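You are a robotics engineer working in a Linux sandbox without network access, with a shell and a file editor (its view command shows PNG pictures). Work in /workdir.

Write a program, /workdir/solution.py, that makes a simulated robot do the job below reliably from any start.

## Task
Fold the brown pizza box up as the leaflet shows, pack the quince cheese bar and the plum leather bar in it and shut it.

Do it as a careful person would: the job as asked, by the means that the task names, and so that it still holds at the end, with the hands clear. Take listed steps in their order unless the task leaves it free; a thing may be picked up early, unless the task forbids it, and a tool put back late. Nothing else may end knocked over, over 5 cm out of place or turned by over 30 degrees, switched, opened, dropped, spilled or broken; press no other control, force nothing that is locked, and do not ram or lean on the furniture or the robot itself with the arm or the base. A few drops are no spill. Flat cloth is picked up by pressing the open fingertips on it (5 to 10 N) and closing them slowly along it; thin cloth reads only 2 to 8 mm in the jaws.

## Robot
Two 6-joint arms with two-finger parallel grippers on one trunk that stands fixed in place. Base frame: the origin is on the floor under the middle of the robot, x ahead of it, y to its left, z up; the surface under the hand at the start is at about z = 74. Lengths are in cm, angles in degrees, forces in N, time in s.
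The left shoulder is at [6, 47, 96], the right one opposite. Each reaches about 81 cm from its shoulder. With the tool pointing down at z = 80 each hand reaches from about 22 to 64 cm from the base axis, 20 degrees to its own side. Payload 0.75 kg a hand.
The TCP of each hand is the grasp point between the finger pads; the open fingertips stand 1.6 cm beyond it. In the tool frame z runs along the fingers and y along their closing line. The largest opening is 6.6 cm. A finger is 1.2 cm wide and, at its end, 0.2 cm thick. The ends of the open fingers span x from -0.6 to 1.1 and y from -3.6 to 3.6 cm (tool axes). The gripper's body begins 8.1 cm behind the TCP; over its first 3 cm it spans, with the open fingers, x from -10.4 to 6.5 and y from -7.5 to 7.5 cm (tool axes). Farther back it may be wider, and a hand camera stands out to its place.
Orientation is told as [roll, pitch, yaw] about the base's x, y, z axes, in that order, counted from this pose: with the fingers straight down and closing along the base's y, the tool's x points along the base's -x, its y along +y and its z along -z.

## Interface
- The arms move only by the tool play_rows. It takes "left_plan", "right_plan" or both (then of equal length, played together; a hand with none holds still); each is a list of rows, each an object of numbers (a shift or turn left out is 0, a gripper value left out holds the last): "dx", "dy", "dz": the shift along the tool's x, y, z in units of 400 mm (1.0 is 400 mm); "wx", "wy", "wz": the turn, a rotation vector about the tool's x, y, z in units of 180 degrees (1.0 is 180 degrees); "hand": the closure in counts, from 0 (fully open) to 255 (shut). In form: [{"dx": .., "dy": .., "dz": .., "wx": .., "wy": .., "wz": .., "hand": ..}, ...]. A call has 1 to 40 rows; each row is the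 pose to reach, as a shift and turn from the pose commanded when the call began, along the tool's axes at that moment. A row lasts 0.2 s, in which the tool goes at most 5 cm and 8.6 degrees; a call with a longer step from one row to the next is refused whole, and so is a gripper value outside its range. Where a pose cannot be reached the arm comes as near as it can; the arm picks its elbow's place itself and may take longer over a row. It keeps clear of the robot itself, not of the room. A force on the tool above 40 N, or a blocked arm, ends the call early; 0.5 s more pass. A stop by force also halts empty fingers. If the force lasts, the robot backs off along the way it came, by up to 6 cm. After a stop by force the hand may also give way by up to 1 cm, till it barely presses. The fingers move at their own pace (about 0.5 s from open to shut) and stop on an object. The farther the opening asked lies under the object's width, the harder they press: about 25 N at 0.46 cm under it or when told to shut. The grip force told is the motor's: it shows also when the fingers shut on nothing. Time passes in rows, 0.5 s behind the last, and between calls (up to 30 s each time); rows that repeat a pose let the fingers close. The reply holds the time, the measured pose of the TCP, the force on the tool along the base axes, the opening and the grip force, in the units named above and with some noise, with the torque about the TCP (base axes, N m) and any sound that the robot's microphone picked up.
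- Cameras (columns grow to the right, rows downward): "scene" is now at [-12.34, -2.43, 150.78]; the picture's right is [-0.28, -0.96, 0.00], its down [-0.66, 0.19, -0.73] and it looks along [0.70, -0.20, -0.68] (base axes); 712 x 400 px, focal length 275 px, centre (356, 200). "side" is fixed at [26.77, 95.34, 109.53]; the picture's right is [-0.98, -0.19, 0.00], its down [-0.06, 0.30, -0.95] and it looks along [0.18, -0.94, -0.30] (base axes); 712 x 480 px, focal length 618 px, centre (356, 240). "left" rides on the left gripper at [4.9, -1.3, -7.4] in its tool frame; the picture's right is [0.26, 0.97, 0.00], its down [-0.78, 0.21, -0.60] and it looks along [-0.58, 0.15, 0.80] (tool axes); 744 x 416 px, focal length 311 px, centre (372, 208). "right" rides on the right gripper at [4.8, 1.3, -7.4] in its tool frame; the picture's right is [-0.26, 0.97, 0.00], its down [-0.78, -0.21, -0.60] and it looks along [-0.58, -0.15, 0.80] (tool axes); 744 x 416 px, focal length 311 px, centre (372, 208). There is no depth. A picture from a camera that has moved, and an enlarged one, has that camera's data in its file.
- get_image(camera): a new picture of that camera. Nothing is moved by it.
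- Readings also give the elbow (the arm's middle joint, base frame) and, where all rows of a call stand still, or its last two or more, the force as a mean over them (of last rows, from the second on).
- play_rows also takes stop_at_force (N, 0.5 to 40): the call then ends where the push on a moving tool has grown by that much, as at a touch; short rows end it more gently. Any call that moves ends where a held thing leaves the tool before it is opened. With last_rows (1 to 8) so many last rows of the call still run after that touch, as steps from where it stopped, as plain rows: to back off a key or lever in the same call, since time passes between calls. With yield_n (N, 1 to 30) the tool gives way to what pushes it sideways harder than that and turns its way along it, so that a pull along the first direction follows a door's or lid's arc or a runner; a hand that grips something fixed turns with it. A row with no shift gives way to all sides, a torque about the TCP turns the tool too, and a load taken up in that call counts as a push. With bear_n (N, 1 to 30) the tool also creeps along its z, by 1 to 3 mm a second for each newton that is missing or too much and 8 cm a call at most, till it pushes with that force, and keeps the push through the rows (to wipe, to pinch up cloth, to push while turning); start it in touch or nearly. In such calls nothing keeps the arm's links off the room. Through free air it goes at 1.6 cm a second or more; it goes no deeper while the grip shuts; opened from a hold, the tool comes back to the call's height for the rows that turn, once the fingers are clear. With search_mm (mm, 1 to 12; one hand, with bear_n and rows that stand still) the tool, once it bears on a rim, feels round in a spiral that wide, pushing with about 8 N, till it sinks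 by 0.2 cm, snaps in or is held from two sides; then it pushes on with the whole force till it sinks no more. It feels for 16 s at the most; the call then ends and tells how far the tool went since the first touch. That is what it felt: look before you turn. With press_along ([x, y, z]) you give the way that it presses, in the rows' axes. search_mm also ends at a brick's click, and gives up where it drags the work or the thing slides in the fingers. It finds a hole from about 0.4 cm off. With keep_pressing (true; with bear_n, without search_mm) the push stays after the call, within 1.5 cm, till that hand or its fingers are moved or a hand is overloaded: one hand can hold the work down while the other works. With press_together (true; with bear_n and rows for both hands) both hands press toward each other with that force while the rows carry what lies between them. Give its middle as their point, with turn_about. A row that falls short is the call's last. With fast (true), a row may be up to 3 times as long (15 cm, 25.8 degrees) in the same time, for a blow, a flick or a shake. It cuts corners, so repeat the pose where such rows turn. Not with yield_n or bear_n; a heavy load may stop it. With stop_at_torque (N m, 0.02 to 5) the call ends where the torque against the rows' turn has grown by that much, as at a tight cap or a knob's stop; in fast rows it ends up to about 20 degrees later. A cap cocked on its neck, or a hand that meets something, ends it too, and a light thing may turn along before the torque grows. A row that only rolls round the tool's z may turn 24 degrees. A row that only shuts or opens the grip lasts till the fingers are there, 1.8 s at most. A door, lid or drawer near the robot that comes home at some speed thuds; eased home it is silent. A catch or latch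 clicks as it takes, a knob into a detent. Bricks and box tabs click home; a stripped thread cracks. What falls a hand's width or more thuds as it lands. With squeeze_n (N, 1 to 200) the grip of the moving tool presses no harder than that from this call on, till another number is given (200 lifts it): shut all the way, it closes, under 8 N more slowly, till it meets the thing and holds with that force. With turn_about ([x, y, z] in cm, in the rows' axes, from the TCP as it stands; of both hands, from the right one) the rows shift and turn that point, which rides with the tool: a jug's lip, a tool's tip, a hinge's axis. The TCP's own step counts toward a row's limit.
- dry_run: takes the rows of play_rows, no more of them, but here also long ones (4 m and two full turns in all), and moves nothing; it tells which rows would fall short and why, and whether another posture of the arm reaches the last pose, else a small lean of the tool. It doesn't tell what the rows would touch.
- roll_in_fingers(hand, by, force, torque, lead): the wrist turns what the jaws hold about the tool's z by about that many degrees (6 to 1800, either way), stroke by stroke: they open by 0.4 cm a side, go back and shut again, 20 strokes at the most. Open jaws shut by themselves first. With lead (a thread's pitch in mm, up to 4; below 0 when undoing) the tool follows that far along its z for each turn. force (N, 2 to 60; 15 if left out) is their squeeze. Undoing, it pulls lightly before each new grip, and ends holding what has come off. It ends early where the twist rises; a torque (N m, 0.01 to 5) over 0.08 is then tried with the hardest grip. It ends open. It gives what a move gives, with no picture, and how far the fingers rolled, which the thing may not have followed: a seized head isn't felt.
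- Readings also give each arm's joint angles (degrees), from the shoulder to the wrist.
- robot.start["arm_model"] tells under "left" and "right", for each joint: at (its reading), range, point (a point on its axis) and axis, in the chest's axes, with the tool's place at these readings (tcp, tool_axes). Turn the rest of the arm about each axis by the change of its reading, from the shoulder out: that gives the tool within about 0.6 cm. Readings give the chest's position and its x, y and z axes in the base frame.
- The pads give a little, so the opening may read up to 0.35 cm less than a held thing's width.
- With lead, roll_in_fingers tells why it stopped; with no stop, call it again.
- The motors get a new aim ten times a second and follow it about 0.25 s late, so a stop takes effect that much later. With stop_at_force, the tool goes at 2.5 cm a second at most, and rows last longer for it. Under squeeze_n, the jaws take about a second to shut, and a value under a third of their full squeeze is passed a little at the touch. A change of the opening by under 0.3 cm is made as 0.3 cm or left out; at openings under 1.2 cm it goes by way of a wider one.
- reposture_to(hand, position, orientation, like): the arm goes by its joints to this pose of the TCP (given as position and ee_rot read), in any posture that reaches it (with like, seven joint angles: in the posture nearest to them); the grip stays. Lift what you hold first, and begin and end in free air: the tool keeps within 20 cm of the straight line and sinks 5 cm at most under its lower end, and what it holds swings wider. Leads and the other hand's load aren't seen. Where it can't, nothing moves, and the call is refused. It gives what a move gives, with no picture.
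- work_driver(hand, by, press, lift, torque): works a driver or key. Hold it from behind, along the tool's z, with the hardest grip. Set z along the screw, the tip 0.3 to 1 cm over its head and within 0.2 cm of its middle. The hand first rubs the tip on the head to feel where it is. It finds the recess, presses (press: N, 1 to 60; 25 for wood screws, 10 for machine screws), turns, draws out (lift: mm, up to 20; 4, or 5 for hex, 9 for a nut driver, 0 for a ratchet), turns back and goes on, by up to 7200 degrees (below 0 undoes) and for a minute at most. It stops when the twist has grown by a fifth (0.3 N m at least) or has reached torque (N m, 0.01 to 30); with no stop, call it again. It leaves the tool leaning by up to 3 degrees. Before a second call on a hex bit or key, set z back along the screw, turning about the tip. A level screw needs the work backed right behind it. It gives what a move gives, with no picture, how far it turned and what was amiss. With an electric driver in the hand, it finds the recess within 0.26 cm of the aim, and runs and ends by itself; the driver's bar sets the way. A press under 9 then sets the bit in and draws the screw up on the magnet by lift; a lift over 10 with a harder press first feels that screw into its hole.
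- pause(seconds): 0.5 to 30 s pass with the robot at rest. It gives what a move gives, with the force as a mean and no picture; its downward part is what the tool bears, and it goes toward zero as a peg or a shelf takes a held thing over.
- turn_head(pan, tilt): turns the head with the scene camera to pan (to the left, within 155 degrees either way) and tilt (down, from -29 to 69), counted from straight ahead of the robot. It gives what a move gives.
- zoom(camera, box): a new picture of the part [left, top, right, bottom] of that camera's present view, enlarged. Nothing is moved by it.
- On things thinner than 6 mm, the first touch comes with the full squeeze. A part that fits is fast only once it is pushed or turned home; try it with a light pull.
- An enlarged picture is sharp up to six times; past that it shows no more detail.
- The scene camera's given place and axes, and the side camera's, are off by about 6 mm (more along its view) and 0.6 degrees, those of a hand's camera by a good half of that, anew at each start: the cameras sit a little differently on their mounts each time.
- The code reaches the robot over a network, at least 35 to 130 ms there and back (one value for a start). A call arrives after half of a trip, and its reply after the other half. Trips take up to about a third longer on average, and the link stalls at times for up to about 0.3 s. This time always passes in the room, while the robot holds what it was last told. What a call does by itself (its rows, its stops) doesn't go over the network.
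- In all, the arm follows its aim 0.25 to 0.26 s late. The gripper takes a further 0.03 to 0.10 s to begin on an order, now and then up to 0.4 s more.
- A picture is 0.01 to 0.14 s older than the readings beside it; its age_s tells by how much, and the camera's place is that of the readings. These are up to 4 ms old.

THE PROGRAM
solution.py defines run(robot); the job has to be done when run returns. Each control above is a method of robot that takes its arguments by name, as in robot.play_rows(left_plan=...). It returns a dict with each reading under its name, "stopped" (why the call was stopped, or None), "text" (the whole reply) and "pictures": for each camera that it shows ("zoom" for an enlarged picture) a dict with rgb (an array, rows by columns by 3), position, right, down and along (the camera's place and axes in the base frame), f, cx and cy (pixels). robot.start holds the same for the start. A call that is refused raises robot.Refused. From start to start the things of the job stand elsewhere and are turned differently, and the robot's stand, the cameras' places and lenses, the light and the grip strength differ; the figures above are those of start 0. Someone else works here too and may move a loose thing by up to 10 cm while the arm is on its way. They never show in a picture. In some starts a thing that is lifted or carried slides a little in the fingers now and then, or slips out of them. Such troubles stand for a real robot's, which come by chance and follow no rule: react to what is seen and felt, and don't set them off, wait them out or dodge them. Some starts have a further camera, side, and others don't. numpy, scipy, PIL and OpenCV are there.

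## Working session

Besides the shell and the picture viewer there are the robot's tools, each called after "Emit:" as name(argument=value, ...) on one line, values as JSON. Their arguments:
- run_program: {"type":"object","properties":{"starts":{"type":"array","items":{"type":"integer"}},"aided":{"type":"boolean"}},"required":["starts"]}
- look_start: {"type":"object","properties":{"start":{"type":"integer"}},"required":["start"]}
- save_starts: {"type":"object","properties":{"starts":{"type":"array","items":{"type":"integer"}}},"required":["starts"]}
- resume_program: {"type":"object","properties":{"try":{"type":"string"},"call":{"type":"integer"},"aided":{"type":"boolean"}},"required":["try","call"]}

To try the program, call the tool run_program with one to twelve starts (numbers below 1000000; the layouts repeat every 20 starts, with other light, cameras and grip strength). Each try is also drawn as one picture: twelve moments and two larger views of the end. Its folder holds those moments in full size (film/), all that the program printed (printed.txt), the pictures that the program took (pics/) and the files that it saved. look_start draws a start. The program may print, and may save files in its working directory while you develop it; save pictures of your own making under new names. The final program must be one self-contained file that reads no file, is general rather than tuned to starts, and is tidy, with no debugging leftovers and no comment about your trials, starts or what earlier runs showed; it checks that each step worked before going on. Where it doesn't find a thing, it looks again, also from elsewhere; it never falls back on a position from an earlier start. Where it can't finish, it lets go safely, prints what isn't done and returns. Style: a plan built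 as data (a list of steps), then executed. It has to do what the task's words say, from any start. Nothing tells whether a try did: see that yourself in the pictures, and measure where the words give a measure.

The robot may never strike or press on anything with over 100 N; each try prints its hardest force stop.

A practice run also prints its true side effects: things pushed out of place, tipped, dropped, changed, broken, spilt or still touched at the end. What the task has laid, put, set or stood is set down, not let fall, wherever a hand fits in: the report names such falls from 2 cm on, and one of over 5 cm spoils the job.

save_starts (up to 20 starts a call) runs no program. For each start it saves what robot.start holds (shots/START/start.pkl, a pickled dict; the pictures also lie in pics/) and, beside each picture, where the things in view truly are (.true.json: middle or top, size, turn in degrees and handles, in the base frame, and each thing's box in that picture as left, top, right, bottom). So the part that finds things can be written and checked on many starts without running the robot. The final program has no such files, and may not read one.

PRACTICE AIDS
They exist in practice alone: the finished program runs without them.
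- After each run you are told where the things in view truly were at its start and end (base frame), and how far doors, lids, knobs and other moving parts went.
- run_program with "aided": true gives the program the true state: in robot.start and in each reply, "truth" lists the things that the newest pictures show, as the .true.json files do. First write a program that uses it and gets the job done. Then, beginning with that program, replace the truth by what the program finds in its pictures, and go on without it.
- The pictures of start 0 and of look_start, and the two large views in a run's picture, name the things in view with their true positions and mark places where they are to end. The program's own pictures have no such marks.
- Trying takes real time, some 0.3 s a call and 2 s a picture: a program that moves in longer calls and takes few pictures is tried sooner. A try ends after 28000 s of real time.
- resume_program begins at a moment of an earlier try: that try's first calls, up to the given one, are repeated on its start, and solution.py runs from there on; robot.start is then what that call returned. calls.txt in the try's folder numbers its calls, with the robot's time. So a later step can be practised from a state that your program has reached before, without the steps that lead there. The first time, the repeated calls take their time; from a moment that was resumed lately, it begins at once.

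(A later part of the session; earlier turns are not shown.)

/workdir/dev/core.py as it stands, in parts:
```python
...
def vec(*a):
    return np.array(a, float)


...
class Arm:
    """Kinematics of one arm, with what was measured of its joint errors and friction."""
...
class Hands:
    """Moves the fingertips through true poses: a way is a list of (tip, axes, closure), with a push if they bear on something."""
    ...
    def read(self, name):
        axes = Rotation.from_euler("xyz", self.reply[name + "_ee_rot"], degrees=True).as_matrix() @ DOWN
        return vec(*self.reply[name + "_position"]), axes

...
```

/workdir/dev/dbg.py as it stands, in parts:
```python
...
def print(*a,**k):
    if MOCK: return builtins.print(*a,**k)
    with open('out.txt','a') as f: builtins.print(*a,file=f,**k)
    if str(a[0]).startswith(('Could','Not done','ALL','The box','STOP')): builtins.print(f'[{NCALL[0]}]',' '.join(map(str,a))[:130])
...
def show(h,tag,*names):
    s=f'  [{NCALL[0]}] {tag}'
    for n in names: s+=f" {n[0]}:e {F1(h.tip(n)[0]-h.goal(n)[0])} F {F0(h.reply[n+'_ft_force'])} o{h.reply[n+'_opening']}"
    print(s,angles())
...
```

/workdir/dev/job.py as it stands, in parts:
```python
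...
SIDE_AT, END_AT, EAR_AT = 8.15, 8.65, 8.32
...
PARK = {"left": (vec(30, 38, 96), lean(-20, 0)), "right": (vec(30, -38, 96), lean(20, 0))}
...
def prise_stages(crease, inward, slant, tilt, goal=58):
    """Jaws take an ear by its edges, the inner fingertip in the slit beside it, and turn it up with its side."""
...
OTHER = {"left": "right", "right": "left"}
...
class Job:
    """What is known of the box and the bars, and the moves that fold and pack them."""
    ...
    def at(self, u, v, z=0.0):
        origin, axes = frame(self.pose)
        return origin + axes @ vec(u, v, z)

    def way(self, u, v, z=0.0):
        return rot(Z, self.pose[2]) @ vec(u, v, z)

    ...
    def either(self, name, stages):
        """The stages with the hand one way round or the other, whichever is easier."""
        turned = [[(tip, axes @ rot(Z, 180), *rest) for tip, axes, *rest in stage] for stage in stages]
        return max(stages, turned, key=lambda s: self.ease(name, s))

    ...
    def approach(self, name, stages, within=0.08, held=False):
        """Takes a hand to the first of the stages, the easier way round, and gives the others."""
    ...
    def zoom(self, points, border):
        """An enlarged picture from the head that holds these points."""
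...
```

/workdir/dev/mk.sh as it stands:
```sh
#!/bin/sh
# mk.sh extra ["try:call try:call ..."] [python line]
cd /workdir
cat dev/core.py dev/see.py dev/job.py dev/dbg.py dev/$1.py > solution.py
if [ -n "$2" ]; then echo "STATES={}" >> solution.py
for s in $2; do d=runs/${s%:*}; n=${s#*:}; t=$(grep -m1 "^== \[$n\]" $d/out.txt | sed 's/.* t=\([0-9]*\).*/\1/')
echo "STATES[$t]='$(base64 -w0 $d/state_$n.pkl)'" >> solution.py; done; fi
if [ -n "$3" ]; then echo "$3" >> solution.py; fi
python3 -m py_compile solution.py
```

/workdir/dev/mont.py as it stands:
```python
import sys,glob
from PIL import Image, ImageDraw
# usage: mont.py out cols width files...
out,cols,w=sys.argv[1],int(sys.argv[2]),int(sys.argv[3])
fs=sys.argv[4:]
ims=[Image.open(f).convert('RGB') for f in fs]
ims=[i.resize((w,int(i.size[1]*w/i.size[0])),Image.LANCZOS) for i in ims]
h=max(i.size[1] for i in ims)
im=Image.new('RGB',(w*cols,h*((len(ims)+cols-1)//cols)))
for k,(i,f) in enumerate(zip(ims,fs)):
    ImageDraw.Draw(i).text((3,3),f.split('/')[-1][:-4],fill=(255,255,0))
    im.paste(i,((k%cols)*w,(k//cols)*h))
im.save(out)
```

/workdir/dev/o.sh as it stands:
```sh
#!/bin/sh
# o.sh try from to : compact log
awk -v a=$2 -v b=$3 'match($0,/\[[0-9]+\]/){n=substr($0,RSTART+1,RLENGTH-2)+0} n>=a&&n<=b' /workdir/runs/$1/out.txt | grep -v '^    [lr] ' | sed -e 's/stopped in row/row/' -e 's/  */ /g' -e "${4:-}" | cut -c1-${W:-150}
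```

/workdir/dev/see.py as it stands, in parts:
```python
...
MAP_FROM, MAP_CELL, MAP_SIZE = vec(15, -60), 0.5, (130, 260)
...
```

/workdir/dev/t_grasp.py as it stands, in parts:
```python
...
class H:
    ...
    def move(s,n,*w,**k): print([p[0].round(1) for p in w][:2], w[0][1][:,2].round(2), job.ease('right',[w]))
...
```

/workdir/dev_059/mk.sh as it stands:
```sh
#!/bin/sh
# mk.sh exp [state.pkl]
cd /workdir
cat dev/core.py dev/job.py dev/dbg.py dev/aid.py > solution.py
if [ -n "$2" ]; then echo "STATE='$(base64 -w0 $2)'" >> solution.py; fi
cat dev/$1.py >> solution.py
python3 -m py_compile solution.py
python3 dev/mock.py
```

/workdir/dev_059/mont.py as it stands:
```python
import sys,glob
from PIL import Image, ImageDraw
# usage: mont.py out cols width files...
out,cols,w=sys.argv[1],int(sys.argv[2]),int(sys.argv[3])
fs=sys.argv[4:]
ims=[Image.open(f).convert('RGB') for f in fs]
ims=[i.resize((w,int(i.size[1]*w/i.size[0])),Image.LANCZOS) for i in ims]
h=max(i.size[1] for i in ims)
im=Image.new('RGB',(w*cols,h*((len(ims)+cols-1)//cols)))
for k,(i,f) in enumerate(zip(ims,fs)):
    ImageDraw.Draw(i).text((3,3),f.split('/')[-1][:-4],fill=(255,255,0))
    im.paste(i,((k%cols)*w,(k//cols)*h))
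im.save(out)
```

Emit:
resume_program(try="077_start11", call=631, aided=true)

```text
start 11: the program ran to its end; ended at 1230 s after 26 calls; force stops 1, the hardest at 62 N; side effects: none; picture: runs/078_start11/film.png
truly, at the start (base frame, cm): brown pizza box middle [37.1, 17.1, 74.1], turned 18.0 degrees; quince cheese bar middle [40.9, -15.6, 74.8], turned -92.0 degrees; brown pizza box inside top [37.1, 17.2, 74.3], turned 18.0 degrees; plum leather bar middle [51.7, -4.3, 74.8], turned 145.0 degrees; brown pizza box back wall middle [33.6, 28.1, 74.1], turned to -0.0 degrees (shut 90.0, open 0.0); brown pizza box left back ear middle [23.2, 24.5, 74.1], turned to 0.0 degrees (shut 90.0, open 0.0); brown pizza box right back ear middle [44.2, 31.2, 74.1], turned to 0.0 degrees (shut 90.0, open 0.0); brown pizza box left side middle [26.6, 13.7, 74.1], turned to -0.0 degrees (shut 90.0, open 0.0); brown pizza box right side middle [47.7, 20.4, 74.1], turned to -0.0 degrees (shut 90.0, open 0.0); brown pizza box left front ear middle [30.0, 3.0, 74.1], turned to -0.0 degrees (shut 90.0, open 0.0); brown pizza box lid middle [30.3, 38.6, 74.1], turned to 0.0 degrees (shut 90.0, open 0.0); brown pizza box front wall middle [40.6, 6.1, 74.1], turned to -0.0 degrees (shut 90.0, open 0.0); brown pizza box left lid wing middle [20.7, 36.0, 74.1], turned to 0.0 degrees (shut 90.0, open 0.0); brown pizza box right lid wing middle [39.6, 42.0, 74.1], turned to 0.0 degrees (shut 90.0, open 0.0); brown pizza box inner wall middle [42.6, -0.1, 74.1], turned to -0.0 degrees (shut 90.0, open 0.0); brown pizza box right front ear middle [51.1, 9.7, 74.1], turned to -0.0 degrees (shut 90.0, open 0.0)
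truly, at the end (base frame, cm): brown pizza box middle [35.1, -13.1, 74.1], turned 3.0 degrees; quince cheese bar middle [38.5, -12.8, 75.1], turned 3.0 degrees; brown pizza box inside top [35.1, -12.9, 74.3], turned 3.0 degrees; plum leather bar middle [32.4, -12.6, 75.1], turned -177.0 degrees; brown pizza box wall top middle [35.5, -21.4, 80.0], turned to 83.5 degrees (shut 90.0, open 0.0); brown pizza box left front ear middle [30.3, -21.7, 77.1], turned to 89.6 degrees (shut 90.0, open 0.0); brown pizza box front wall middle [35.5, -21.7, 77.1], turned to 89.5 degrees (shut 90.0, open 0.0); brown pizza box lid flap middle [35.5, -20.6, 77.7], turned to 88.2 degrees (shut 90.0, open 0.0); brown pizza box inner wall middle [35.5, -21.0, 77.2], turned to 95.8 degrees (shut 90.0, open 0.0); brown pizza box right front ear middle [40.7, -21.1, 77.1], turned to 89.6 degrees (shut 90.0, open 0.0); brown pizza box lid middle [35.0, -12.4, 80.0], turned to 91.6 degrees (shut 90.0, open 0.0); brown pizza box left lid wing middle [27.5, -13.1, 77.8], turned to 93.5 degrees (shut 90.0, open 0.0); brown pizza box left side middle [26.9, -13.5, 77.1], turned to 89.3 degrees (shut 90.0, open 0.0); brown pizza box right lid wing middle [42.6, -12.3, 77.8], turned to 92.9 degrees (shut 90.0, open 0.0); brown pizza box right side middle [43.2, -12.6, 77.1], turned to 89.2 degrees (shut 90.0, open 0.0); brown pizza box left back ear middle [29.4, -5.0, 77.1], turned to 89.5 degrees (shut 90.0, open 0.0)
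truly, parts that move: brown pizza box back wall turns from 90 (shut) to 0 (open) degrees: -0 at the start, -2.4 to 90.5 on the way, 87.8 at the end; brown pizza box left back ear turns from 90 (shut) to 0 (open) degrees: 0 at the start, -38.7 to 172 on the way, 89.5 at the end; brown pizza box right back ear turns from 90 (shut) to 0 (open) degrees: 0 at the start, -43.2 to 172 on the way, 91.6 at the end; brown pizza box left side turns from 90 (shut) to 0 (open) degrees: -0 at the start, -0 to 152 on the way, 89.3 at the end; brown pizza box right side turns from 90 (shut) to 0 (open) degrees: -0 at the start, -0 to 153.7 on the way, 89.2 at the end; brown pizza box left front ear turns from 90 (shut) to 0 (open) degrees: -0 at the start, -38.4 to 172 on the way, 89.6 at the end; brown pizza box lid turns from 90 (shut) to 0 (open) degrees: 0 at the start, -1.6 to 91.6 on the way, 91.6 at the end; brown pizza box front wall turns from 90 (shut) to 0 (open) degrees: -0 at the start, -3.2 to 90.4 on the way, 89.5 at the end
[657] ALL DONE | BW=88 FBE=92 FFE=90 FLW=93 FaS=89 FW=90 IW=96 L=92 LF=88 NBE=90 NFE=90 NLW=94 NS=89 WT=84 @35.1,-13.1 3 t0
```

```bash
cd /workdir; W=200 sh dev/o.sh 078_start11 631 700 | sed -e 's/FBE.*IW=[0-9]* //' -e 's/NBE.*WT=[0-9]*//'; cat runs/078_start11/printed.txt | tail -5
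```

```text
== [631] shut the lid t=1179 | FFE=90 FLW=94 FaS=89 FW=90 IW=96 LF=71  @35.0,-13.2 3 t0
 [638] taken r:e 0.0,0.0,0.1 F 2,2,6 o0.84 | BW=10 LF=71  @35.0,-13.2 3 t0
 [642] up l:e 0.2,0.2,-0.0 F -9,13,-0 o0.08 | BW=90 L=10 LF=71  @35.1,-13.3 3 t0
 [646] low l:e -0.0,0.2,0.3 F -10,14,4 o0.08 r:e 0.0,0.2,0.0 F 2,1,3 o0.0 | BW=90 L=61 LF=71  @35.1,-13.3 3 t0
 [647] look 35.0,-13.2,3.3 err -0.1,0.1,-0.1 mis 0.000 WT=80(84) IW=106(96) BW=90 L=64(61) NS=92(89) NLW=91(94)
 [651] pushed l:e 0.1,-0.0,-0.0 F -10,14,3 o0.08 r:e 0.4,-0.5,-0.0 F -8,-5,3 o0.0 | BW=85 L=69 LF=100  @35.1,-13.3 3 t0
 [652] in l:e 0.2,-0.1,-0.0 F -9,17,4 o0.08 r:e 0.4,-0.4,0.3 F 2,-2,6 o0.0 | BW=87 L=80 LF=104  @35.1,-13.1 3 t0
 [654] shut l:e 0.2,-0.1,0.2 F -4,6,5 o0.08 | BW=88 L=91 LF=89  @35.1,-13.1 3 t0
 [657] look 35.0,-12.9,3.3 err -0.1,0.1,-0.1 mis 0.000 WT=80(84) IW=106(96) BW=89 L=89 LF=90 FFE=100(90) NS=92(89) NFE=98(90) NLW=91(94)
ALL DONE | BW=88 L=92 LF=88  @35.1,-13.1 3 t0
[657] ALL DONE | BW=88 FBE=92 FFE=90 FLW=93 FaS=89 FW=90 IW=96 L=92 LF=88 NBE=90 NFE=90 NLW=94 NS=89 WT=84 @35.1,-13.1 3 t0
```

View /workdir/runs/078_start11/film.png

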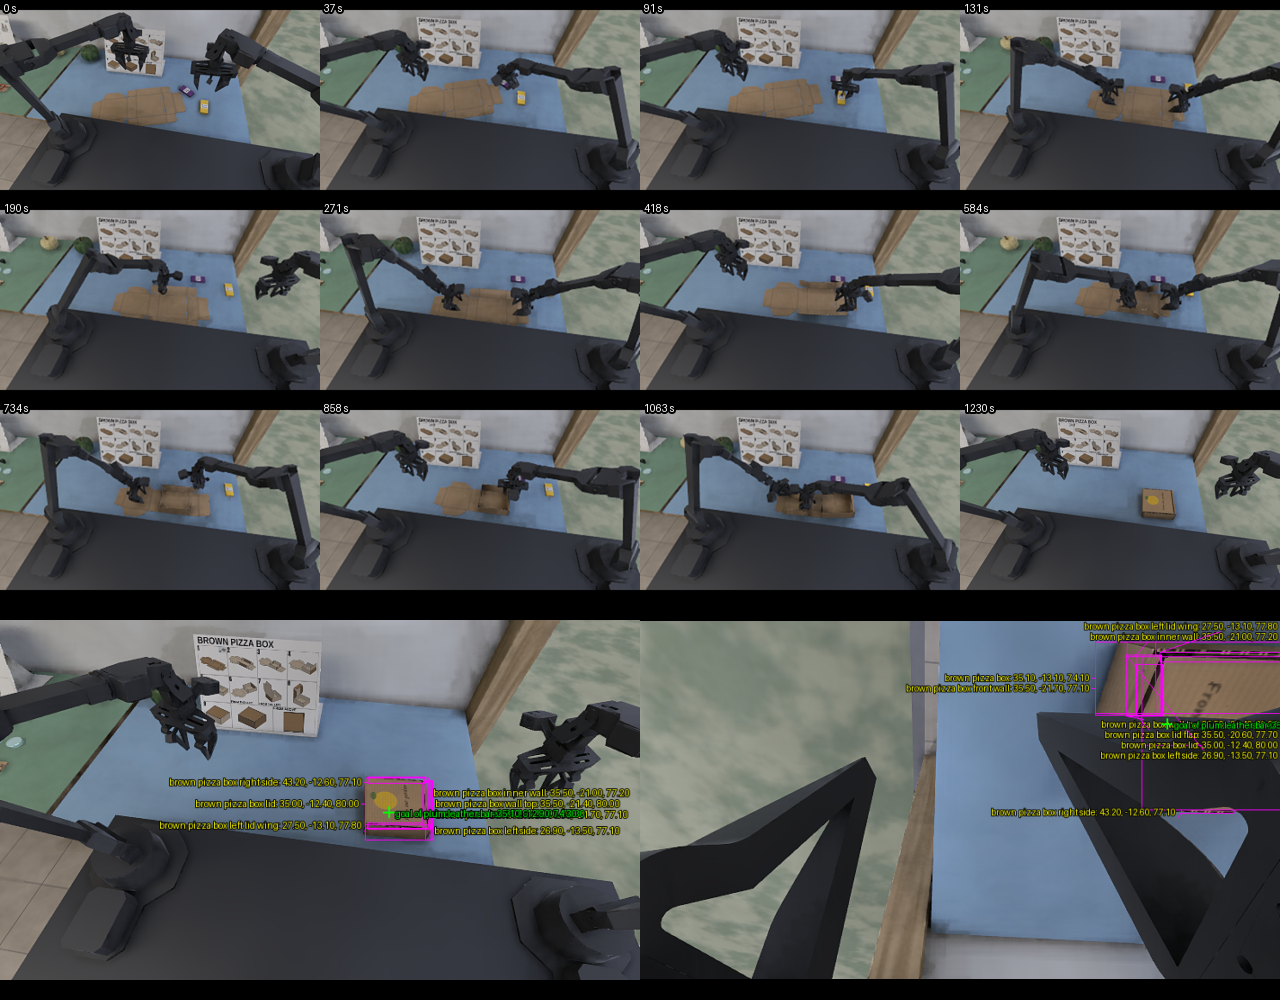

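```bash
cd /workdir; grep -n "passed its limit" -A1 runs/077_start11/out.txt | cut -c1-170 | head; sh dev/mk.sh plain; grep -c STATES solution.py
```

```text
82:  [227] TEXT stopped in row 9 (left hand): the force on the tool passed its limit at 62 N (the readings are from 
83-  [227] at stop r:e -0.8,-0.0,-0.9 F 2,1,4 o6.59 | FBE=-22 FFE=-22 FaS=87 NS=21 @38.3,-3.7 9 t0
--
194:  [641] TEXT stopped in row 3 (left hand): the force on the tool passed its limit at 54 N (the readings are from 
195-  [641] at stop l:e -1.5,27.7,-19.3 F 3,-2,-3 o0.1 | BW=10 FBE=92 FFE=90 FLW=94 FaS=89 FW=90 IW=97 LF=71 NBE=91 NFE=90 NLW=94 NS=89 WT=84 @35.0,-13.1 3 t0
196:Could not shut the lid at this go: stopped in row 3 (left hand): the force on the tool passed its limit at 54 N (the readings are from after the stop); the commanded 
197-  [649] look 34.8,-13.2,3.2 err 0.0,0.1,-0.2 mis 0.000 WT=80(83) IW=106(96) BW=8 L=0
--
202:  [671] TEXT stopped in row 2 (left hand): the force on the tool passed its limit at 47 N (the readings are from 
203-  [671] at stop l:e -3.2,28.1,-19.3 F 2,-1,1 o0.0 | BW=10 FBE=92 FFE=90 FLW=94 FaS=89 FW=90 IW=97 LF=71 NBE=91 NFE=90 NLW=94 NS=89 WT=84 @35.6,-12.2 6 t0
2
```

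```bash
cd /workdir; W=200 sh dev/o.sh 077_start11 205 250; grep -h "passed its limit" runs/077_*/out.txt | grep -v Could | sed 's/ TEXT stopped in//; s/the force on the tool passed its limit//; s/(the readings.*//' | tr '\n' ';'
```

```text
 [205] dragged l:e 0.2,-0.1,0.0 F -9,9,10 o6.57 r:e 0.2,-0.3,0.0 F -11,1,13 o6.59 | FBE=-22 FFE=-22 FaS=87 @38.1,-4.1 8 t0
 [209] look 38.1,-4.0,8.0 err -0.0,0.1,-0.1 mis 0.000 
 [224] bite r:e -0.0,-0.0,0.1 F -3,-2,11 o5.15 | FBE=-22 FFE=-22 FaS=87 @38.1,-4.0 8 t0
 [226] fold r:e 0.1,-0.0,0.0 F 8,8,-4 o5.13 | FBE=-22 FFE=-22 FaS=87 NS=27 @38.1,-4.0 8 t0
 [227] TEXT row 9 (left hand): the force on the tool passed its limit at 62 N (the readings are from 
 [227] at stop r:e -0.8,-0.0,-0.9 F 2,1,4 o6.59 | FBE=-22 FFE=-22 FaS=87 NS=21 @38.3,-3.7 9 t0
 [234] look 38.2,-3.4,9.4 err -0.0,0.1,-0.0 mis 0.000 NS=20
== [234] fold the near side up t=384 | FBE=-22 FFE=-22 FaS=87 NS=21 @38.3,-3.6 9 t0
 [243] bite r:e 0.0,-0.3,0.0 F -0,-1,21 o5.7 | FBE=-22 FFE=-22 FaS=87 NS=22 @38.2,-3.7 9 t0
 [244] fold r:e -0.2,-0.5,-0.3 F -13,-6,29 o5.05 | FBE=-22 FFE=-22 FaS=87 NS=70 @38.2,-3.6 9 t0
 [248] look 39.0,-3.6,6.8 err -0.0,0.1,-0.1 mis 0.000 NS=34
== [248] fold the near side up t=413 | FBE=-22 FFE=-22 FaS=87 NS=34 @39.1,-3.8 7 t0
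  [181] row 2 (left hand):  at 44 N ;  [569] row 1 (left hand):  at 40 N ;  [671] row 3 (left hand):  at 50 N ;  [227] row 9 (left hand):  at 62 N ;  [641] row 3 (left hand):  at 54 N ;  [671] row 2 (left hand):  at 47 N ;  [688] row 2 (left hand):  at 45 N ;  [292] row 9 (left hand):  at 40 N ;  [309] row 1 (right hand):  at 45 N ;  [581] row 1 (left hand):  at 40 N ;  [728] row 3 (left hand):  at 46 N ;  [755] row 3 (left hand):  at 46 N ;  [772] row 3 (left hand):  at 54 N ;  [788] row 3 (left hand):  at 41 N ;  [203] row 9 (left hand):  at 72 N ;  [529] row 1 (left hand):  at 40 N ;  [628] row 3 (left hand):  at 57 N ;  [658] row 3 (left hand):  at 46 N ;  [676] row 3 (left hand):  at 59 N ;  [652] row 3 (left hand):  at 42 N ;  [217] row 9 (left hand):  at 48 N ;  [268] row 6 (right hand):  at 46 N ;  [539] row 1 (left hand):  at 40 N ;  [684] row 6 (left hand):  at 42 N ;  [701] row 2 (left hand):  at 61 N ;  [230] row 9 (left hand):  at 58 N ;  [248] row 2 (right hand):  at 47 N ;  [545] row 1 (left hand):  at 43 N ;  [646] row 6 (left hand):  at 43 N ;  [673] row 6 (left hand):  at 49 N ;  [690] row 6 (left hand):  at 49 N ;  [706] row 6 (left hand):  at 46 N ;  [499] row 1 (left hand):  at 40 N ;  [621] row 2 (left hand):  at 54 N ;  [647] row 6 (left hand):  at 40 N ;  [255] row 9 (left hand):  at 67 N ;  [637] row 3 (left hand):  at 60 N ;  [661] row 2 (left hand):  at 64 N ;  [679] row 2 (left hand):  at 57 N ;  [705] row 2 (left hand):  at 48 N ;  [302] row 33 (right hand):  at 40 N ;  [690] row 1 (right hand):  at 40 N ;  [719] row 2 (left hand):  at 68 N ;
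```

```bash
cd /workdir; for s in 1 13 15 3 5 6; do grep -B2 -A2 "row 1 (left hand)" runs/077_start$s/out.txt | sed -e 's/FBE=[0-9]* FFE=[0-9]* //; s/FaS.*IW=[0-9]* //; s/NBE=[0-9]* NFE=[0-9]*//; s/the force on the tool passed its limit//' | cut -c1-150; echo; done; cat dev/guard.py; grep -n "clear" dev/mock.py
```

```text
  [559] under l:e 0.1,0.1,-0.0 F -4,6,5 o6.56 | BW=10 LF=8  NLW=92 NS=90 WT=82 @38.4,-14.3 -4 t1
  [566] at 128 l:e 0.8,0.4,-0.2 F -4,2,5 o3.14 r:e -0.0,-0.3,0.1 F 2,6,20 o4.96 | BW=10 LF=8  NLW=161 NS=90 WT=82 @38.3,-14.2 -4 t10
  [569] TEXT stopped in row 1 (left hand):  at 40 N (the readings are from 
  [569] at stop l:e -0.6,0.2,0.2 F 0,-0,2 o0.03 | BW=10 LF=8  NLW=172 NS=90 WT=82 @38.3,-14.2 -4 t10
  [571] over l:e 0.0,0.0,0.0 F -1,2,2 o0.03 | BW=10 LF=8  NLW=172 NS=90 WT=82 @38.3,-14.2 -4 t10

  [570] under l:e -0.1,0.2,-0.1 F -5,6,6 o6.59 | BW=10 LF=7  NLW=88 NS=89 WT=84 @38.5,-16.6 -5 t2
  [577] at 128 l:e 1.2,0.6,-0.1 F -5,4,5 o3.18 r:e -0.1,-0.3,0.1 F 5,9,21 o4.96 | BW=10 LF=7  NLW=133 NS=89 WT=83 @38.6,-16.6 -5 t10
  [581] TEXT stopped in row 1 (left hand):  at 40 N (the readings are from 
  [581] at stop l:e 0.3,0.7,0.4 F -0,0,2 o1.66 | BW=10 LF=7  NLW=162 NS=89 WT=83 @38.6,-16.7 -5 t10
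  [583] over l:e 0.0,0.0,0.0 F -0,3,0 o1.66 | BW=10 LF=7  NLW=162 NS=89 WT=83 @38.6,-16.7 -5 t10

  [519] under l:e -0.2,-0.1,0.0 F -5,6,6 o6.58 | BW=10 LF=8  NLW=92 NS=89 WT=80 @39.6,-15.4 -2 t1
  [526] at 128 l:e 0.4,0.1,-0.1 F -7,6,6 o2.28 r:e 0.0,-0.3,0.0 F 11,17,21 o4.94 | BW=9 LF=8  NLW=152 NS=89 WT=80 @39.7,-15.5 -3 t9
  [529] TEXT stopped in row 1 (left hand):  at 40 N (the readings are from 
  [529] at stop l:e -0.5,-0.0,0.2 F 4,-1,0 o0.0 | BW=9 LF=8  NLW=172 NS=89 WT=80 @39.7,-15.6 -3 t9
  [531] over l:e 0.0,0.0,0.0 F -1,0,-0 o0.0 | BW=9 LF=8  NLW=172 NS=89 WT=80 @39.6,-15.7 -3 t9

  [528] under l:e 0.1,0.1,0.1 F -6,7,5 o6.58 | BW=9 LF=8  NLW=68 NS=90 WT=83 @39.7,-15.3 -1 t3
  [535] at 128 l:e 1.2,0.6,0.0 F -4,3,5 o3.56 r:e -0.2,-0.1,-0.0 F 8,13,21 o4.97 | BW=9 LF=8  NLW=128 NS=90 WT=83 @39.8,-15.3 -1 t9
  [539] TEXT stopped in row 1 (left hand):  at 40 N (the readings are from 
  [539] at stop l:e 0.6,0.5,0.5 F 0,-0,2 o1.75 | BW=9 LF=8  NLW=164 NS=90 WT=83 @39.8,-15.4 -1 t9
  [541] over l:e 0.0,0.0,0.0 F -0,1,-0 o1.75 | BW=9 LF=8  NLW=164 NS=90 WT=83 @39.8,-15.4 -1 t9

  [535] under l:e -0.2,0.1,0.0 F -3,6,6 o6.59 | BW=9 LF=10  NLW=92 NS=90 WT=82 @39.1,-15.3 -2 t2
  [542] at 128 l:e 0.5,0.4,-0.1 F -8,4,5 o3.38 r:e -0.2,-0.2,0.1 F 3,7,24 o4.98 | BW=9 LF=10  NLW=160 NS=90 WT=82 @39.1,-15.2 -2 t9
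  [545] TEXT stopped in row 1 (left hand):  at 43 N (the readings are from 
  [545] at stop l:e -0.6,0.0,0.3 F 0,-1,1 o0.0 | BW=9 LF=10  NLW=172 NS=90 WT=82 @39.1,-15.3 -2 t9
  [547] over l:e 0.0,0.0,0.0 F -0,-0,2 o0.0 | BW=9 LF=10  NLW=172 NS=90 WT=82 @39.1,-15.3 -2 t9

  [489] under l:e 0.2,0.0,-0.2 F -5,5,5 o6.57 | BW=10 LF=7  NLW=92 NS=89 WT=83 @39.8,-15.0 -1 t2
  [496] at 128 l:e 0.5,0.4,-0.2 F -9,4,8 o3.0 r:e -0.1,-0.3,0.0 F 9,15,20 o4.95 | BW=10 LF=7  NLW=158 NS=89 WT=83 @39.7,-14.9 -1 t9
  [499] TEXT stopped in row 1 (left hand):  at 40 N (the readings are from 
  [499] at stop l:e -0.4,0.0,0.3 F 1,2,3 o0.0 | BW=10 LF=7  NLW=172 NS=89 WT=83 @39.7,-14.9 -1 t9
  [501] over l:e 0.0,0.0,0.0 F 1,0,1 o0.0 | BW=10 LF=7  NLW=172 NS=89 WT=83 @39.7,-15.0 -1 t9

import pickle,re,sys
exec(open('dev/core.py').read())
g=pickle.load(open('runs/047_start0/guard.pkl','rb'))
st=pickle.load(open('runs/045_start0/state_iw.pkl','rb'))
L,R=Arm('left'),Arm('right')
print([x[3][-260:] for x in g if 'short' in x[3]][:2])
data=[]
for m,tips,A,text in g:
    k=re.search(r'\(row (\d+): the arm would meet the other',text)
    if 'short' in text and not k: print('other',text[:200]); continue
    f=re.search(r'short: row (\d+)',text)
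    i=int(f[1])-1 if f else None
    e,w,tcp,ax=R.links(m); right=(tcp+ax@TIP,ax,e,w)
    def left(j):
        q=L.inverse(tips[j]-A@TIP,A); e,w,tcp,ax=L.links(q); return (tips[j],A,e,w)
    if i is None: data.append((right,left(len(tips)-1),None))
    elif i>0: data.append((right,left(i-1),left(i)))
pickle.dump(data,open('/tmp/gd.pkl','wb'))
def box(x0,x1,y0,y1,z0,z1,d=1.0):
    gx,gy,gz=[np.linspace(a,b,max(2,int((b-a)/d)+1)) for a,b in((x0,x1),(y0,y1),(z0,z1))]
    P=np.stack(np.meshgrid(gx,gy,gz),-1).reshape(-1,3); return P
from scipy.spatial import cKDTree
parts={'rail':box(-3.4,1.1,-7.5,7.5,-12.7,-9.7),'house':box(-10.8,-6,-2.1,2.1,-16,-12.6),'cam':box(4.2,6.1,-2.2,2.2,-11,-9),'motor':box(-2.5,2.5,-2.5,2.5,-23,-12),
 'fing':np.array([(0,s*(3.3+0.25*d),-d) for s in(1,-1) for d in np.arange(0,10,0.7)])}
def pts(h):
    tip,ax,e,w=h; out={k:tip+v@ax.T for k,v in parts.items()}
    return out
def dist(a,b):
    A,B=pts(a),pts(b)
    return min((cKDTree(A[i]).query(B[j])[0].min(),i,j) for i in A for j in B)
res=[]
for r,a,b in data:
    if b is not None: d=dist(r,b); res.append((round(d[0],1),d[1],d[2]))
print(sorted(res))
print('free',sorted([(round(dist(r,a)[0],1),)+dist(r,a)[1:] for r,a,b in data if b is None])[:14])
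86:Job.look=lambda job:job.unsure.clear()
88:    buf=io.StringIO(); JOB.clear()
```

```bash
cd /workdir; for s in 11 13 15 3 5 8; do grep -B1 -A1 "row 9 (left hand)" runs/077_start$s/out.txt | sed -e 's/the force on the tool passed its limit//' | cut -c1-150; done; sed -n 225,229p runs/077_start11/calls.txt | cut -c1-300
```

```text
  [226] fold r:e 0.1,-0.0,0.0 F 8,8,-4 o5.13 | FBE=-22 FFE=-22 FaS=87 NS=27 @38.1,-4.0 8 t0
  [227] TEXT stopped in row 9 (left hand):  at 62 N (the readings are from 
  [227] at stop r:e -0.8,-0.0,-0.9 F 2,1,4 o6.59 | FBE=-22 FFE=-22 FaS=87 NS=21 @38.3,-3.7 9 t0
  [291] fold r:e -0.0,-0.2,0.1 F 7,4,-0 o5.14 | FBE=-24 FFE=-24 FaS=87 NS=27 @37.7,-4.2 7 t0
  [292] TEXT stopped in row 9 (left hand):  at 40 N (the readings are from 
  [292] at stop r:e -1.7,-0.2,-3.5 F 2,1,4 o6.59 | FBE=-24 FFE=-24 FaS=87 NS=23 @37.7,-4.1 7 t0
--
  [583] over l:e 0.0,0.0,0.0 F -0,3,0 o1.66 | BW=10 FBE=91 FFE=90 FaS=89 FW=90 IW=96 LF=7 NBE=91 NFE=90 NLW=162 NS=89 WT=83 @38.6,-16.7 -5 t10
  [584] TEXT stopped in row 9 (left hand): the held thing left 
  [592] look 39.3,-16.5,-3.3 err 0.0,0.1,0.1 mis 0.000 WT=75(83) IW=104(96) FFE=93(90) NFE=93(90) NLW=75
  [202] fold r:e -0.0,-0.2,0.1 F 9,7,-2 o5.11 | FBE=-20 FFE=-20 FaS=86 NS=28 @38.3,-4.1 8 t0
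  [203] TEXT stopped in row 9 (left hand):  at 72 N (the readings are from 
  [203] at stop r:e -0.7,-0.3,-0.7 F 2,0,4 o6.6 | FBE=-20 FFE=-20 FaS=87 NS=21 @38.5,-4.0 9 t0
  [216] fold r:e -0.2,0.1,0.1 F 7,6,1 o5.13 | FBE=-22 FFE=-22 FaS=87 NS=27 @38.8,-4.4 8 t0
  [217] TEXT stopped in row 9 (left hand):  at 48 N (the readings are from 
  [217] at stop r:e -0.3,-0.0,-0.5 F 3,2,3 o6.6 | FBE=-23 FFE=-22 FaS=88 NS=19 @39.2,-4.3 10 t0
  [229] fold r:e -0.2,-0.1,0.1 F 6,6,2 o5.12 | FBE=-25 FFE=-25 FaS=88 NS=28 @38.2,-4.0 7 t0
  [230] TEXT stopped in row 9 (left hand):  at 58 N (the readings are from 
  [230] at stop r:e -0.8,-0.2,-0.9 F 2,2,4 o6.59 | FBE=-26 FFE=-25 FaS=88 NS=22 @38.5,-3.8 9 t0
  [254] fold r:e 0.0,-0.1,-0.0 F 6,5,-0 o5.13 | FBE=-25 FFE=-25 FaS=87 NS=28 @38.1,-4.1 8 t0
  [255] TEXT stopped in row 9 (left hand):  at 67 N (the readings are from 
  [255] at stop r:e -0.6,0.0,-0.8 F 1,2,4 o6.6 | FBE=-25 FFE=-25 FaS=88 NS=23 @38.3,-3.9 9 t0
225 366.4 s play_rows
226 371.4 s play_rows
227 374.1 s play_rows
228 374.9 s reposture_to
229 376.0 s play_rows
```

```bash
cd /workdir; cat > dev/t_cl.py <<'E'
import sys,pickle,zlib
for f in('core','see','job'): exec(open(f'/workdir/dev/{f}.py').read())
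from scipy.spatial import cKDTree
job=Job.__new__(Job); job.room=np.full(MAP_SIZE,30.)
job.hands=Hands.__new__(Hands); job.hands.arms={n:Arm(n) for n in PARK}
def box(x0,x1,y0,y1,z0,z1,d=1.0):
    gx,gy,gz=[np.linspace(a,b,max(2,int((b-a)/d)+1)) for a,b in((x0,x1),(y0,y1),(z0,z1))]
    return np.stack(np.meshgrid(gx,gy,gz),-1).reshape(-1,3)
parts={'rail':box(-3.4,1.1,-7.5,7.5,-12.7,-9.7),'house':box(-10.8,-6,-2.1,2.1,-16,-12.6),'cam':box(4.2,6.1,-2.2,2.2,-11,-9),'motor':box(-2.5,2.5,-2.5,2.5,-23,-12),
 'fing':np.array([(0,s*(3.3+0.25*d),-d) for s in(1,-1) for d in np.arange(0,10,0.7)])}
def dist(a,b):
    A,B=[{k:h[0]+v@h[1].T for k,v in parts.items()} for h in(a,b)]
    return min((round(cKDTree(A[i]).query(B[j])[0].min(),1),i,j) for i in A for j in B)
if __name__=='__main__':
  np.set_printoptions(precision=1,suppress=True)
  for sign,pose in((-1,vec(38.1,-4,8)),(1,vec(32.5,2,4))):
    job.pose=pose; name="left" if sign>0 else "right"
    st=job.either(name,prise_stages(job.at(sign*SIDE_AT,sign*10.6),job.way(-sign,0),14 if sign>0 else 20,-1.5))
    pad=job.pad(OTHER[name],0,-4*sign)
    print(pad[1].T, st[0][0][1].T)
    print([dist(p,pad) for p in st[3][::10]+st[4]])
E
python3 dev/t_cl.py; grep -n "def lean" -A6 dev/core.py; ls runs/077_start11/film runs/077_start11 | head -50 | tr '\n' ' '
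```

```text
[[-0.1  0.9 -0.5]
 [ 1.   0.1  0. ]
 [ 0.1 -0.5 -0.9]] [[-0.1  0.9  0.3]
 [ 1.   0.1  0. ]
 [-0.   0.3 -0.9]]
[(np.float64(12.5), 'cam', 'house'), (np.float64(11.3), 'cam', 'house'), (np.float64(11.0), 'cam', 'house'), (np.float64(10.6), 'cam', 'house'), (np.float64(10.6), 'cam', 'house'), (np.float64(11.2), 'cam', 'house'), (np.float64(10.8), 'cam', 'house'), (np.float64(10.9), 'cam', 'house'), (np.float64(10.9), 'cam', 'house'), (np.float64(10.9), 'cam', 'house'), (np.float64(10.8), 'cam', 'house'), (np.float64(10.7), 'cam', 'house'), (np.float64(10.5), 'cam', 'house'), (np.float64(10.1), 'cam', 'house'), (np.float64(9.4), 'cam', 'house'), (np.float64(9.0), 'cam', 'house')]
[[ 0.1 -0.9 -0.5]
 [-1.  -0.1  0. ]
 [-0.   0.5 -0.9]] [[-0.1  1.  -0.2]
 [ 1.   0.1 -0. ]
 [-0.  -0.2 -1. ]]
[(np.float64(8.2), 'house', 'house'), (np.float64(5.7), 'house', 'house'), (np.float64(4.7), 'house', 'house'), (np.float64(4.5), 'house', 'house'), (np.float64(4.9), 'house', 'house'), (np.float64(6.0), 'house', 'house'), (np.float64(4.7), 'house', 'house'), (np.float64(4.7), 'house', 'house'), (np.float64(4.7), 'house', 'house'), (np.float64(4.7), 'house', 'house'), (np.float64(4.6), 'house', 'house'), (np.float64(4.6), 'house', 'house'), (np.float64(4.5), 'house', 'house'), (np.float64(4.2), 'house', 'house'), (np.float64(4.2), 'house', 'house'), (np.float64(5.0), 'house', 'house')]
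56:def lean(azimuth, tilt, roll=0.0):
57-    """Tool axes with the fingers tilted toward an azimuth; at roll 0 they close across the tilt."""
58-    return rot(Z, azimuth) @ rot(Y, -tilt) @ rot(Z, roll) @ DOWN
59-
60-
61-# ---------------------------------------------------------------- one arm
62-UPPER, FORE, HAND = np.hypot(30, 6), 30.0, 20.0
runs/077_start11: calls.txt film film.png log.pkl out.txt pics printed.txt solution.py state_0.pkl state_125.pkl state_139.pkl state_154.pkl state_166.pkl state_198.pkl state_234.pkl state_248.pkl state_259.pkl state_274.pkl state_292.pkl state_310.pkl state_346.pkl state_370.pkl state_385.pkl state_410.pkl state_439.pkl state_462.pkl state_479.pkl state_5.pkl state_515.pkl state_543.pkl state_57.pkl state_578.pkl state_604.pkl state_619.pkl state_631.pkl state_649.pkl state_68.pkl state_680.pkl state_81.pkl  runs/077_start11/film: 00_0s.png 01_37s.png 02_81s.png 03_146s.png 04_243s.png 05_377s.png 06_550s.png 07_693s.png 
```

View /workdir/runs/077_start11/film/05_377s.png

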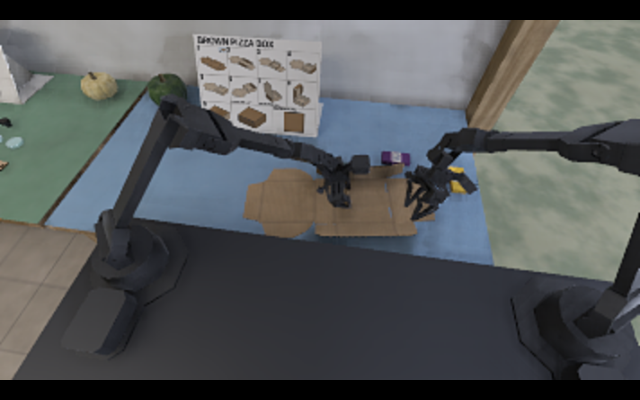

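```bash
cd /workdir; for s in 1 3 5 6 8 9 11 13 15 16 19; do echo -n "$s: "; awk '/fold the near side up/{f=1} f&&/ fold r:/{print; getline; print; exit}' runs/077_start$s/out.txt | sed -e 's/FBE.*FaS=[0-9]*//; s/the force on the tool passed its limit//' | cut -c1-90 | tr '\n' ' '; echo; done
```

```text
1:   [271] fold r:e -0.2,-0.1,-0.1 F 6,6,-1 o5.12 |  NS=27 @38.6,-3.7 9 t0   [276] look 38.6,-3.3,10.8 err 0.1,0.1,0.1 mis 0.000 NS=21 
3:   [216] fold r:e -0.2,0.1,0.1 F 7,6,1 o5.13 |  NS=27 @38.8,-4.4 8 t0   [217] TEXT stopped in row 9 (left hand):  at 48 N (the readings are from  
5:   [229] fold r:e -0.2,-0.1,0.1 F 6,6,2 o5.12 |  NS=28 @38.2,-4.0 7 t0   [230] TEXT stopped in row 9 (left hand):  at 58 N (the readings are from  
6:   [200] fold r:e 0.0,-0.2,0.1 F 7,4,3 o5.13 |  NS=28 @40.0,-2.3 9 t0   [205] look 40.4,-2.4,9.5 err 0.0,0.1,0.0 mis 0.000 NS=22 
8:   [254] fold r:e 0.0,-0.1,-0.0 F 6,5,-0 o5.13 |  NS=28 @38.1,-4.1 8 t0   [255] TEXT stopped in row 9 (left hand):  at 67 N (the readings are from  
9:   [238] fold r:e -0.2,-0.1,0.1 F 8,6,1 o5.14 |  NS=26 @38.5,-2.2 9 t0   [243] look 39.5,-1.8,10.4 err -0.1,0.1,0.0 mis 0.001 WT=-3(-0) NS=23 
11:   [226] fold r:e 0.1,-0.0,0.0 F 8,8,-4 o5.13 |  NS=27 @38.1,-4.0 8 t0   [227] TEXT stopped in row 9 (left hand):  at 62 N (the readings are from  
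13:   [291] fold r:e -0.0,-0.2,0.1 F 7,4,-0 o5.14 |  NS=27 @37.7,-4.2 7 t0   [292] TEXT stopped in row 9 (left hand):  at 40 N (the readings are from  
15:   [202] fold r:e -0.0,-0.2,0.1 F 9,7,-2 o5.11 |  NS=28 @38.3,-4.1 8 t0   [203] TEXT stopped in row 9 (left hand):  at 72 N (the readings are from  
16:   [268] fold r:e -0.1,-0.2,-0.0 F 7,5,-2 o5.13 |  NS=27 @37.8,-4.1 7 t0   [273] look 38.4,-3.8,9.1 err 0.0,0.0,0.0 mis 0.001 NS=21 
19:   [229] fold r:e -0.0,-0.1,-0.1 F 8,7,-4 o5.12 |  NS=27 @38.6,-3.6 8 t0   [234] look 38.5,-3.8,8.2 err 0.0,0.1,0.1 mis 0.001 NS=20 
```

```bash
cd /workdir; cp dev/x1.py dev/x8.py; cat > dev/x1.py <<'E'
def prise(self, name, crease, inward, slant):
    h = self.hands
    press, bite, fold, leave = self.approach(name, prise_stages(crease, inward, slant, -1.5))
    h.move(name, *press, pace=0.3)
    h.move(name, *bite, squeeze_n=20)
    h.move(name, *fold, spin=3, jolts=2)
    show(h, "fold", "left", "right")
    h.move(name, *leave[:3]); show(h, "open", "left", "right")
    for p in leave[3:]:
        h.move(name, p, jolts=1); show(h, "leave", "left", "right")
        self.zoom(np.array([crease]), 9)
    raise SystemExit
Job.prise=prise
E
sh dev/mk.sh x1 "077_start11:198"
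```

```text
(no output)
```

Emit:
resume_program(try="077_start11", call=198, aided=true)

```text
start 11: the program ran to its end; ended at 375 s after 39 calls; force stops 0; side effects: sweets box is still touched; picture: runs/079_start11/film.png
truly, at the start (base frame, cm): brown pizza box middle [37.1, 17.1, 74.1], turned 18.0 degrees; quince cheese bar middle [40.9, -15.6, 74.8], turned -92.0 degrees; brown pizza box inside top [37.1, 17.2, 74.3], turned 18.0 degrees; plum leather bar middle [51.7, -4.3, 74.8], turned 145.0 degrees; brown pizza box back wall middle [33.6, 28.1, 74.1], turned to -0.0 degrees (shut 90.0, open 0.0); brown pizza box left back ear middle [23.2, 24.5, 74.1], turned to 0.0 degrees (shut 90.0, open 0.0); brown pizza box right back ear middle [44.2, 31.2, 74.1], turned to 0.0 degrees (shut 90.0, open 0.0); brown pizza box left side middle [26.6, 13.7, 74.1], turned to -0.0 degrees (shut 90.0, open 0.0); brown pizza box right side middle [47.7, 20.4, 74.1], turned to -0.0 degrees (shut 90.0, open 0.0); brown pizza box left front ear middle [30.0, 3.0, 74.1], turned to -0.0 degrees (shut 90.0, open 0.0); brown pizza box lid middle [30.3, 38.6, 74.1], turned to 0.0 degrees (shut 90.0, open 0.0); brown pizza box front wall middle [40.6, 6.1, 74.1], turned to -0.0 degrees (shut 90.0, open 0.0); brown pizza box left lid wing middle [20.7, 36.0, 74.1], turned to 0.0 degrees (shut 90.0, open 0.0); brown pizza box right lid wing middle [39.6, 42.0, 74.1], turned to 0.0 degrees (shut 90.0, open 0.0); brown pizza box inner wall middle [42.6, -0.1, 74.1], turned to -0.0 degrees (shut 90.0, open 0.0); brown pizza box right front ear middle [51.1, 9.7, 74.1], turned to -0.0 degrees (shut 90.0, open 0.0)
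truly, at the end (base frame, cm): brown pizza box middle [38.2, -3.9, 74.1], turned 8.0 degrees; quince cheese bar middle [49.8, -33.1, 74.8], turned -90.0 degrees; brown pizza box inside top [38.2, -3.7, 74.3], turned 8.0 degrees; plum leather bar middle [56.1, -13.7, 74.8], turned -179.0 degrees; brown pizza box back wall middle [36.6, 7.6, 74.2], turned to 0.1 degrees (shut 90.0, open 0.0); brown pizza box left front ear middle [29.1, -16.6, 75.2], turned to -1.1 degrees (shut 90.0, open 0.0); brown pizza box right side middle [46.4, -2.7, 77.1], turned to 87.1 degrees (shut 90.0, open 0.0); brown pizza box right back ear middle [46.0, 8.4, 77.0], turned to -22.5 degrees (shut 90.0, open 0.0); brown pizza box left side middle [27.5, -5.4, 75.3], turned to 22.6 degrees (shut 90.0, open 0.0); brown pizza box front wall middle [39.8, -15.3, 74.2], turned to 0.2 degrees (shut 90.0, open 0.0); brown pizza box wall top middle [40.3, -18.5, 74.2], turned to 0.3 degrees (shut 90.0, open 0.0); brown pizza box left back ear middle [25.9, 5.7, 75.3], turned to 0.8 degrees (shut 90.0, open 0.0); brown pizza box inner wall middle [40.8, -21.7, 74.2], turned to -0.2 degrees (shut 90.0, open 0.0); brown pizza box lid middle [35.0, 18.5, 74.2], turned to -0.1 degrees (shut 90.0, open 0.0); brown pizza box right front ear middle [49.1, -13.5, 77.0], turned to -21.9 degrees (shut 90.0, open 0.0); brown pizza box left lid wing middle [25.1, 17.4, 74.2], turned to 0.5 degrees (shut 90.0, open 0.0)
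truly, parts that move: brown pizza box back wall turns from 90 (shut) to 0 (open) degrees: -0 at the start, -0.5 to 6.9 on the way, 0.1 at the end; brown pizza box left back ear turns from 90 (shut) to 0 (open) degrees: 0 at the start, 0 to 5.6 on the way, 0.8 at the end; brown pizza box right back ear turns from 90 (shut) to 0 (open) degrees: 0 at the start, -43.2 to 1.3 on the way, -22.5 at the end; brown pizza box left side turns from 90 (shut) to 0 (open) degrees: -0 at the start, -0 to 45.3 on the way, 22.6 at the end; brown pizza box right side turns from 90 (shut) to 0 (open) degrees: -0 at the start, -0 to 153.7 on the way, 87.1 at the end; brown pizza box left front ear turns from 90 (shut) to 0 (open) degrees: -0 at the start, -2.3 to 11.4 on the way, -1.1 at the end; brown pizza box lid turns from 90 (shut) to 0 (open) degrees: 0 at the start, -0.3 to 1.7 on the way, -0.1 at the end; brown pizza box front wall turns from 90 (shut) to 0 (open) degrees: -0 at the start, -1.8 to 0.6 on the way, 0.2 at the end
```

```bash
cd /workdir; W=200 sh dev/o.sh 079_start11 224 250 | sed -e 's/FBE.*FaS=[0-9]*//'; ls runs/079_start11/pics | tail -14 | tr '\n' ' '; cat runs/079_start11/printed.txt | tail -3
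```

```text
 [224] fold l:e -0.3,0.3,0.0 F 2,-2,16 o6.55 r:e 0.1,-0.1,0.0 F 8,5,-2 o5.13 |  NS=27 @38.1,-4.1 8 t0
 [225] open l:e -0.3,0.4,0.1 F 1,-1,18 o6.57 r:e 0.1,-0.0,0.3 F 10,3,-6 o6.59 |  NS=27 @38.2,-4.0 8 t0
 [226] leave l:e -0.3,0.4,0.1 F 1,-2,19 o6.57 r:e 0.0,0.0,0.0 F 8,5,-9 o6.57 |  NS=27 @38.2,-4.0 8 t0
 [228] leave l:e -0.3,0.4,0.1 F 1,-1,18 o6.57 r:e -0.1,-0.0,-0.2 F 3,4,-14 o6.59 |  NS=26 @38.2,-3.9 8 t0
 [230] leave l:e -0.3,0.4,0.1 F 1,-1,20 o6.57 r:e -0.3,-0.1,-0.5 F 1,0,-14 o6.59 |  NS=26 @38.2,-3.9 8 t1
 [232] leave l:e -0.3,0.3,0.2 F -1,1,21 o6.57 r:e -0.6,-0.1,-0.5 F -1,2,-16 o6.59 | BW=3  NS=25 @38.3,-3.9 8 t3
 [234] leave l:e -0.2,0.3,0.5 F -2,2,22 o6.57 r:e -1.1,-0.2,-0.8 F -1,-1,-17 o6.59 | BW=7  NBE=6 NFE=5 NS=23 @38.4,-4.0 9 t7
 [236] leave l:e -0.3,0.5,0.1 F 1,-0,20 o6.55 r:e -0.2,0.3,0.1 F 0,1,-7 o6.59 |  NS=23 @38.2,-3.9 8 t0
257_zoom.json 257_zoom.png 265_zoom.json 265_zoom.png 267_zoom.json 267_zoom.png 269_zoom.json 269_zoom.png 271_zoom.json 271_zoom.png 273_zoom.json 273_zoom.png 275_zoom.json 275_zoom.png 
```

```bash
cd /workdir; python3 dev/mont.py /tmp/m.png 2 640 runs/079_start11/pics/265_zoom.png runs/079_start11/pics/269_zoom.png runs/079_start11/pics/271_zoom.png runs/079_start11/pics/273_zoom.png
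```

```text
(no output)
```

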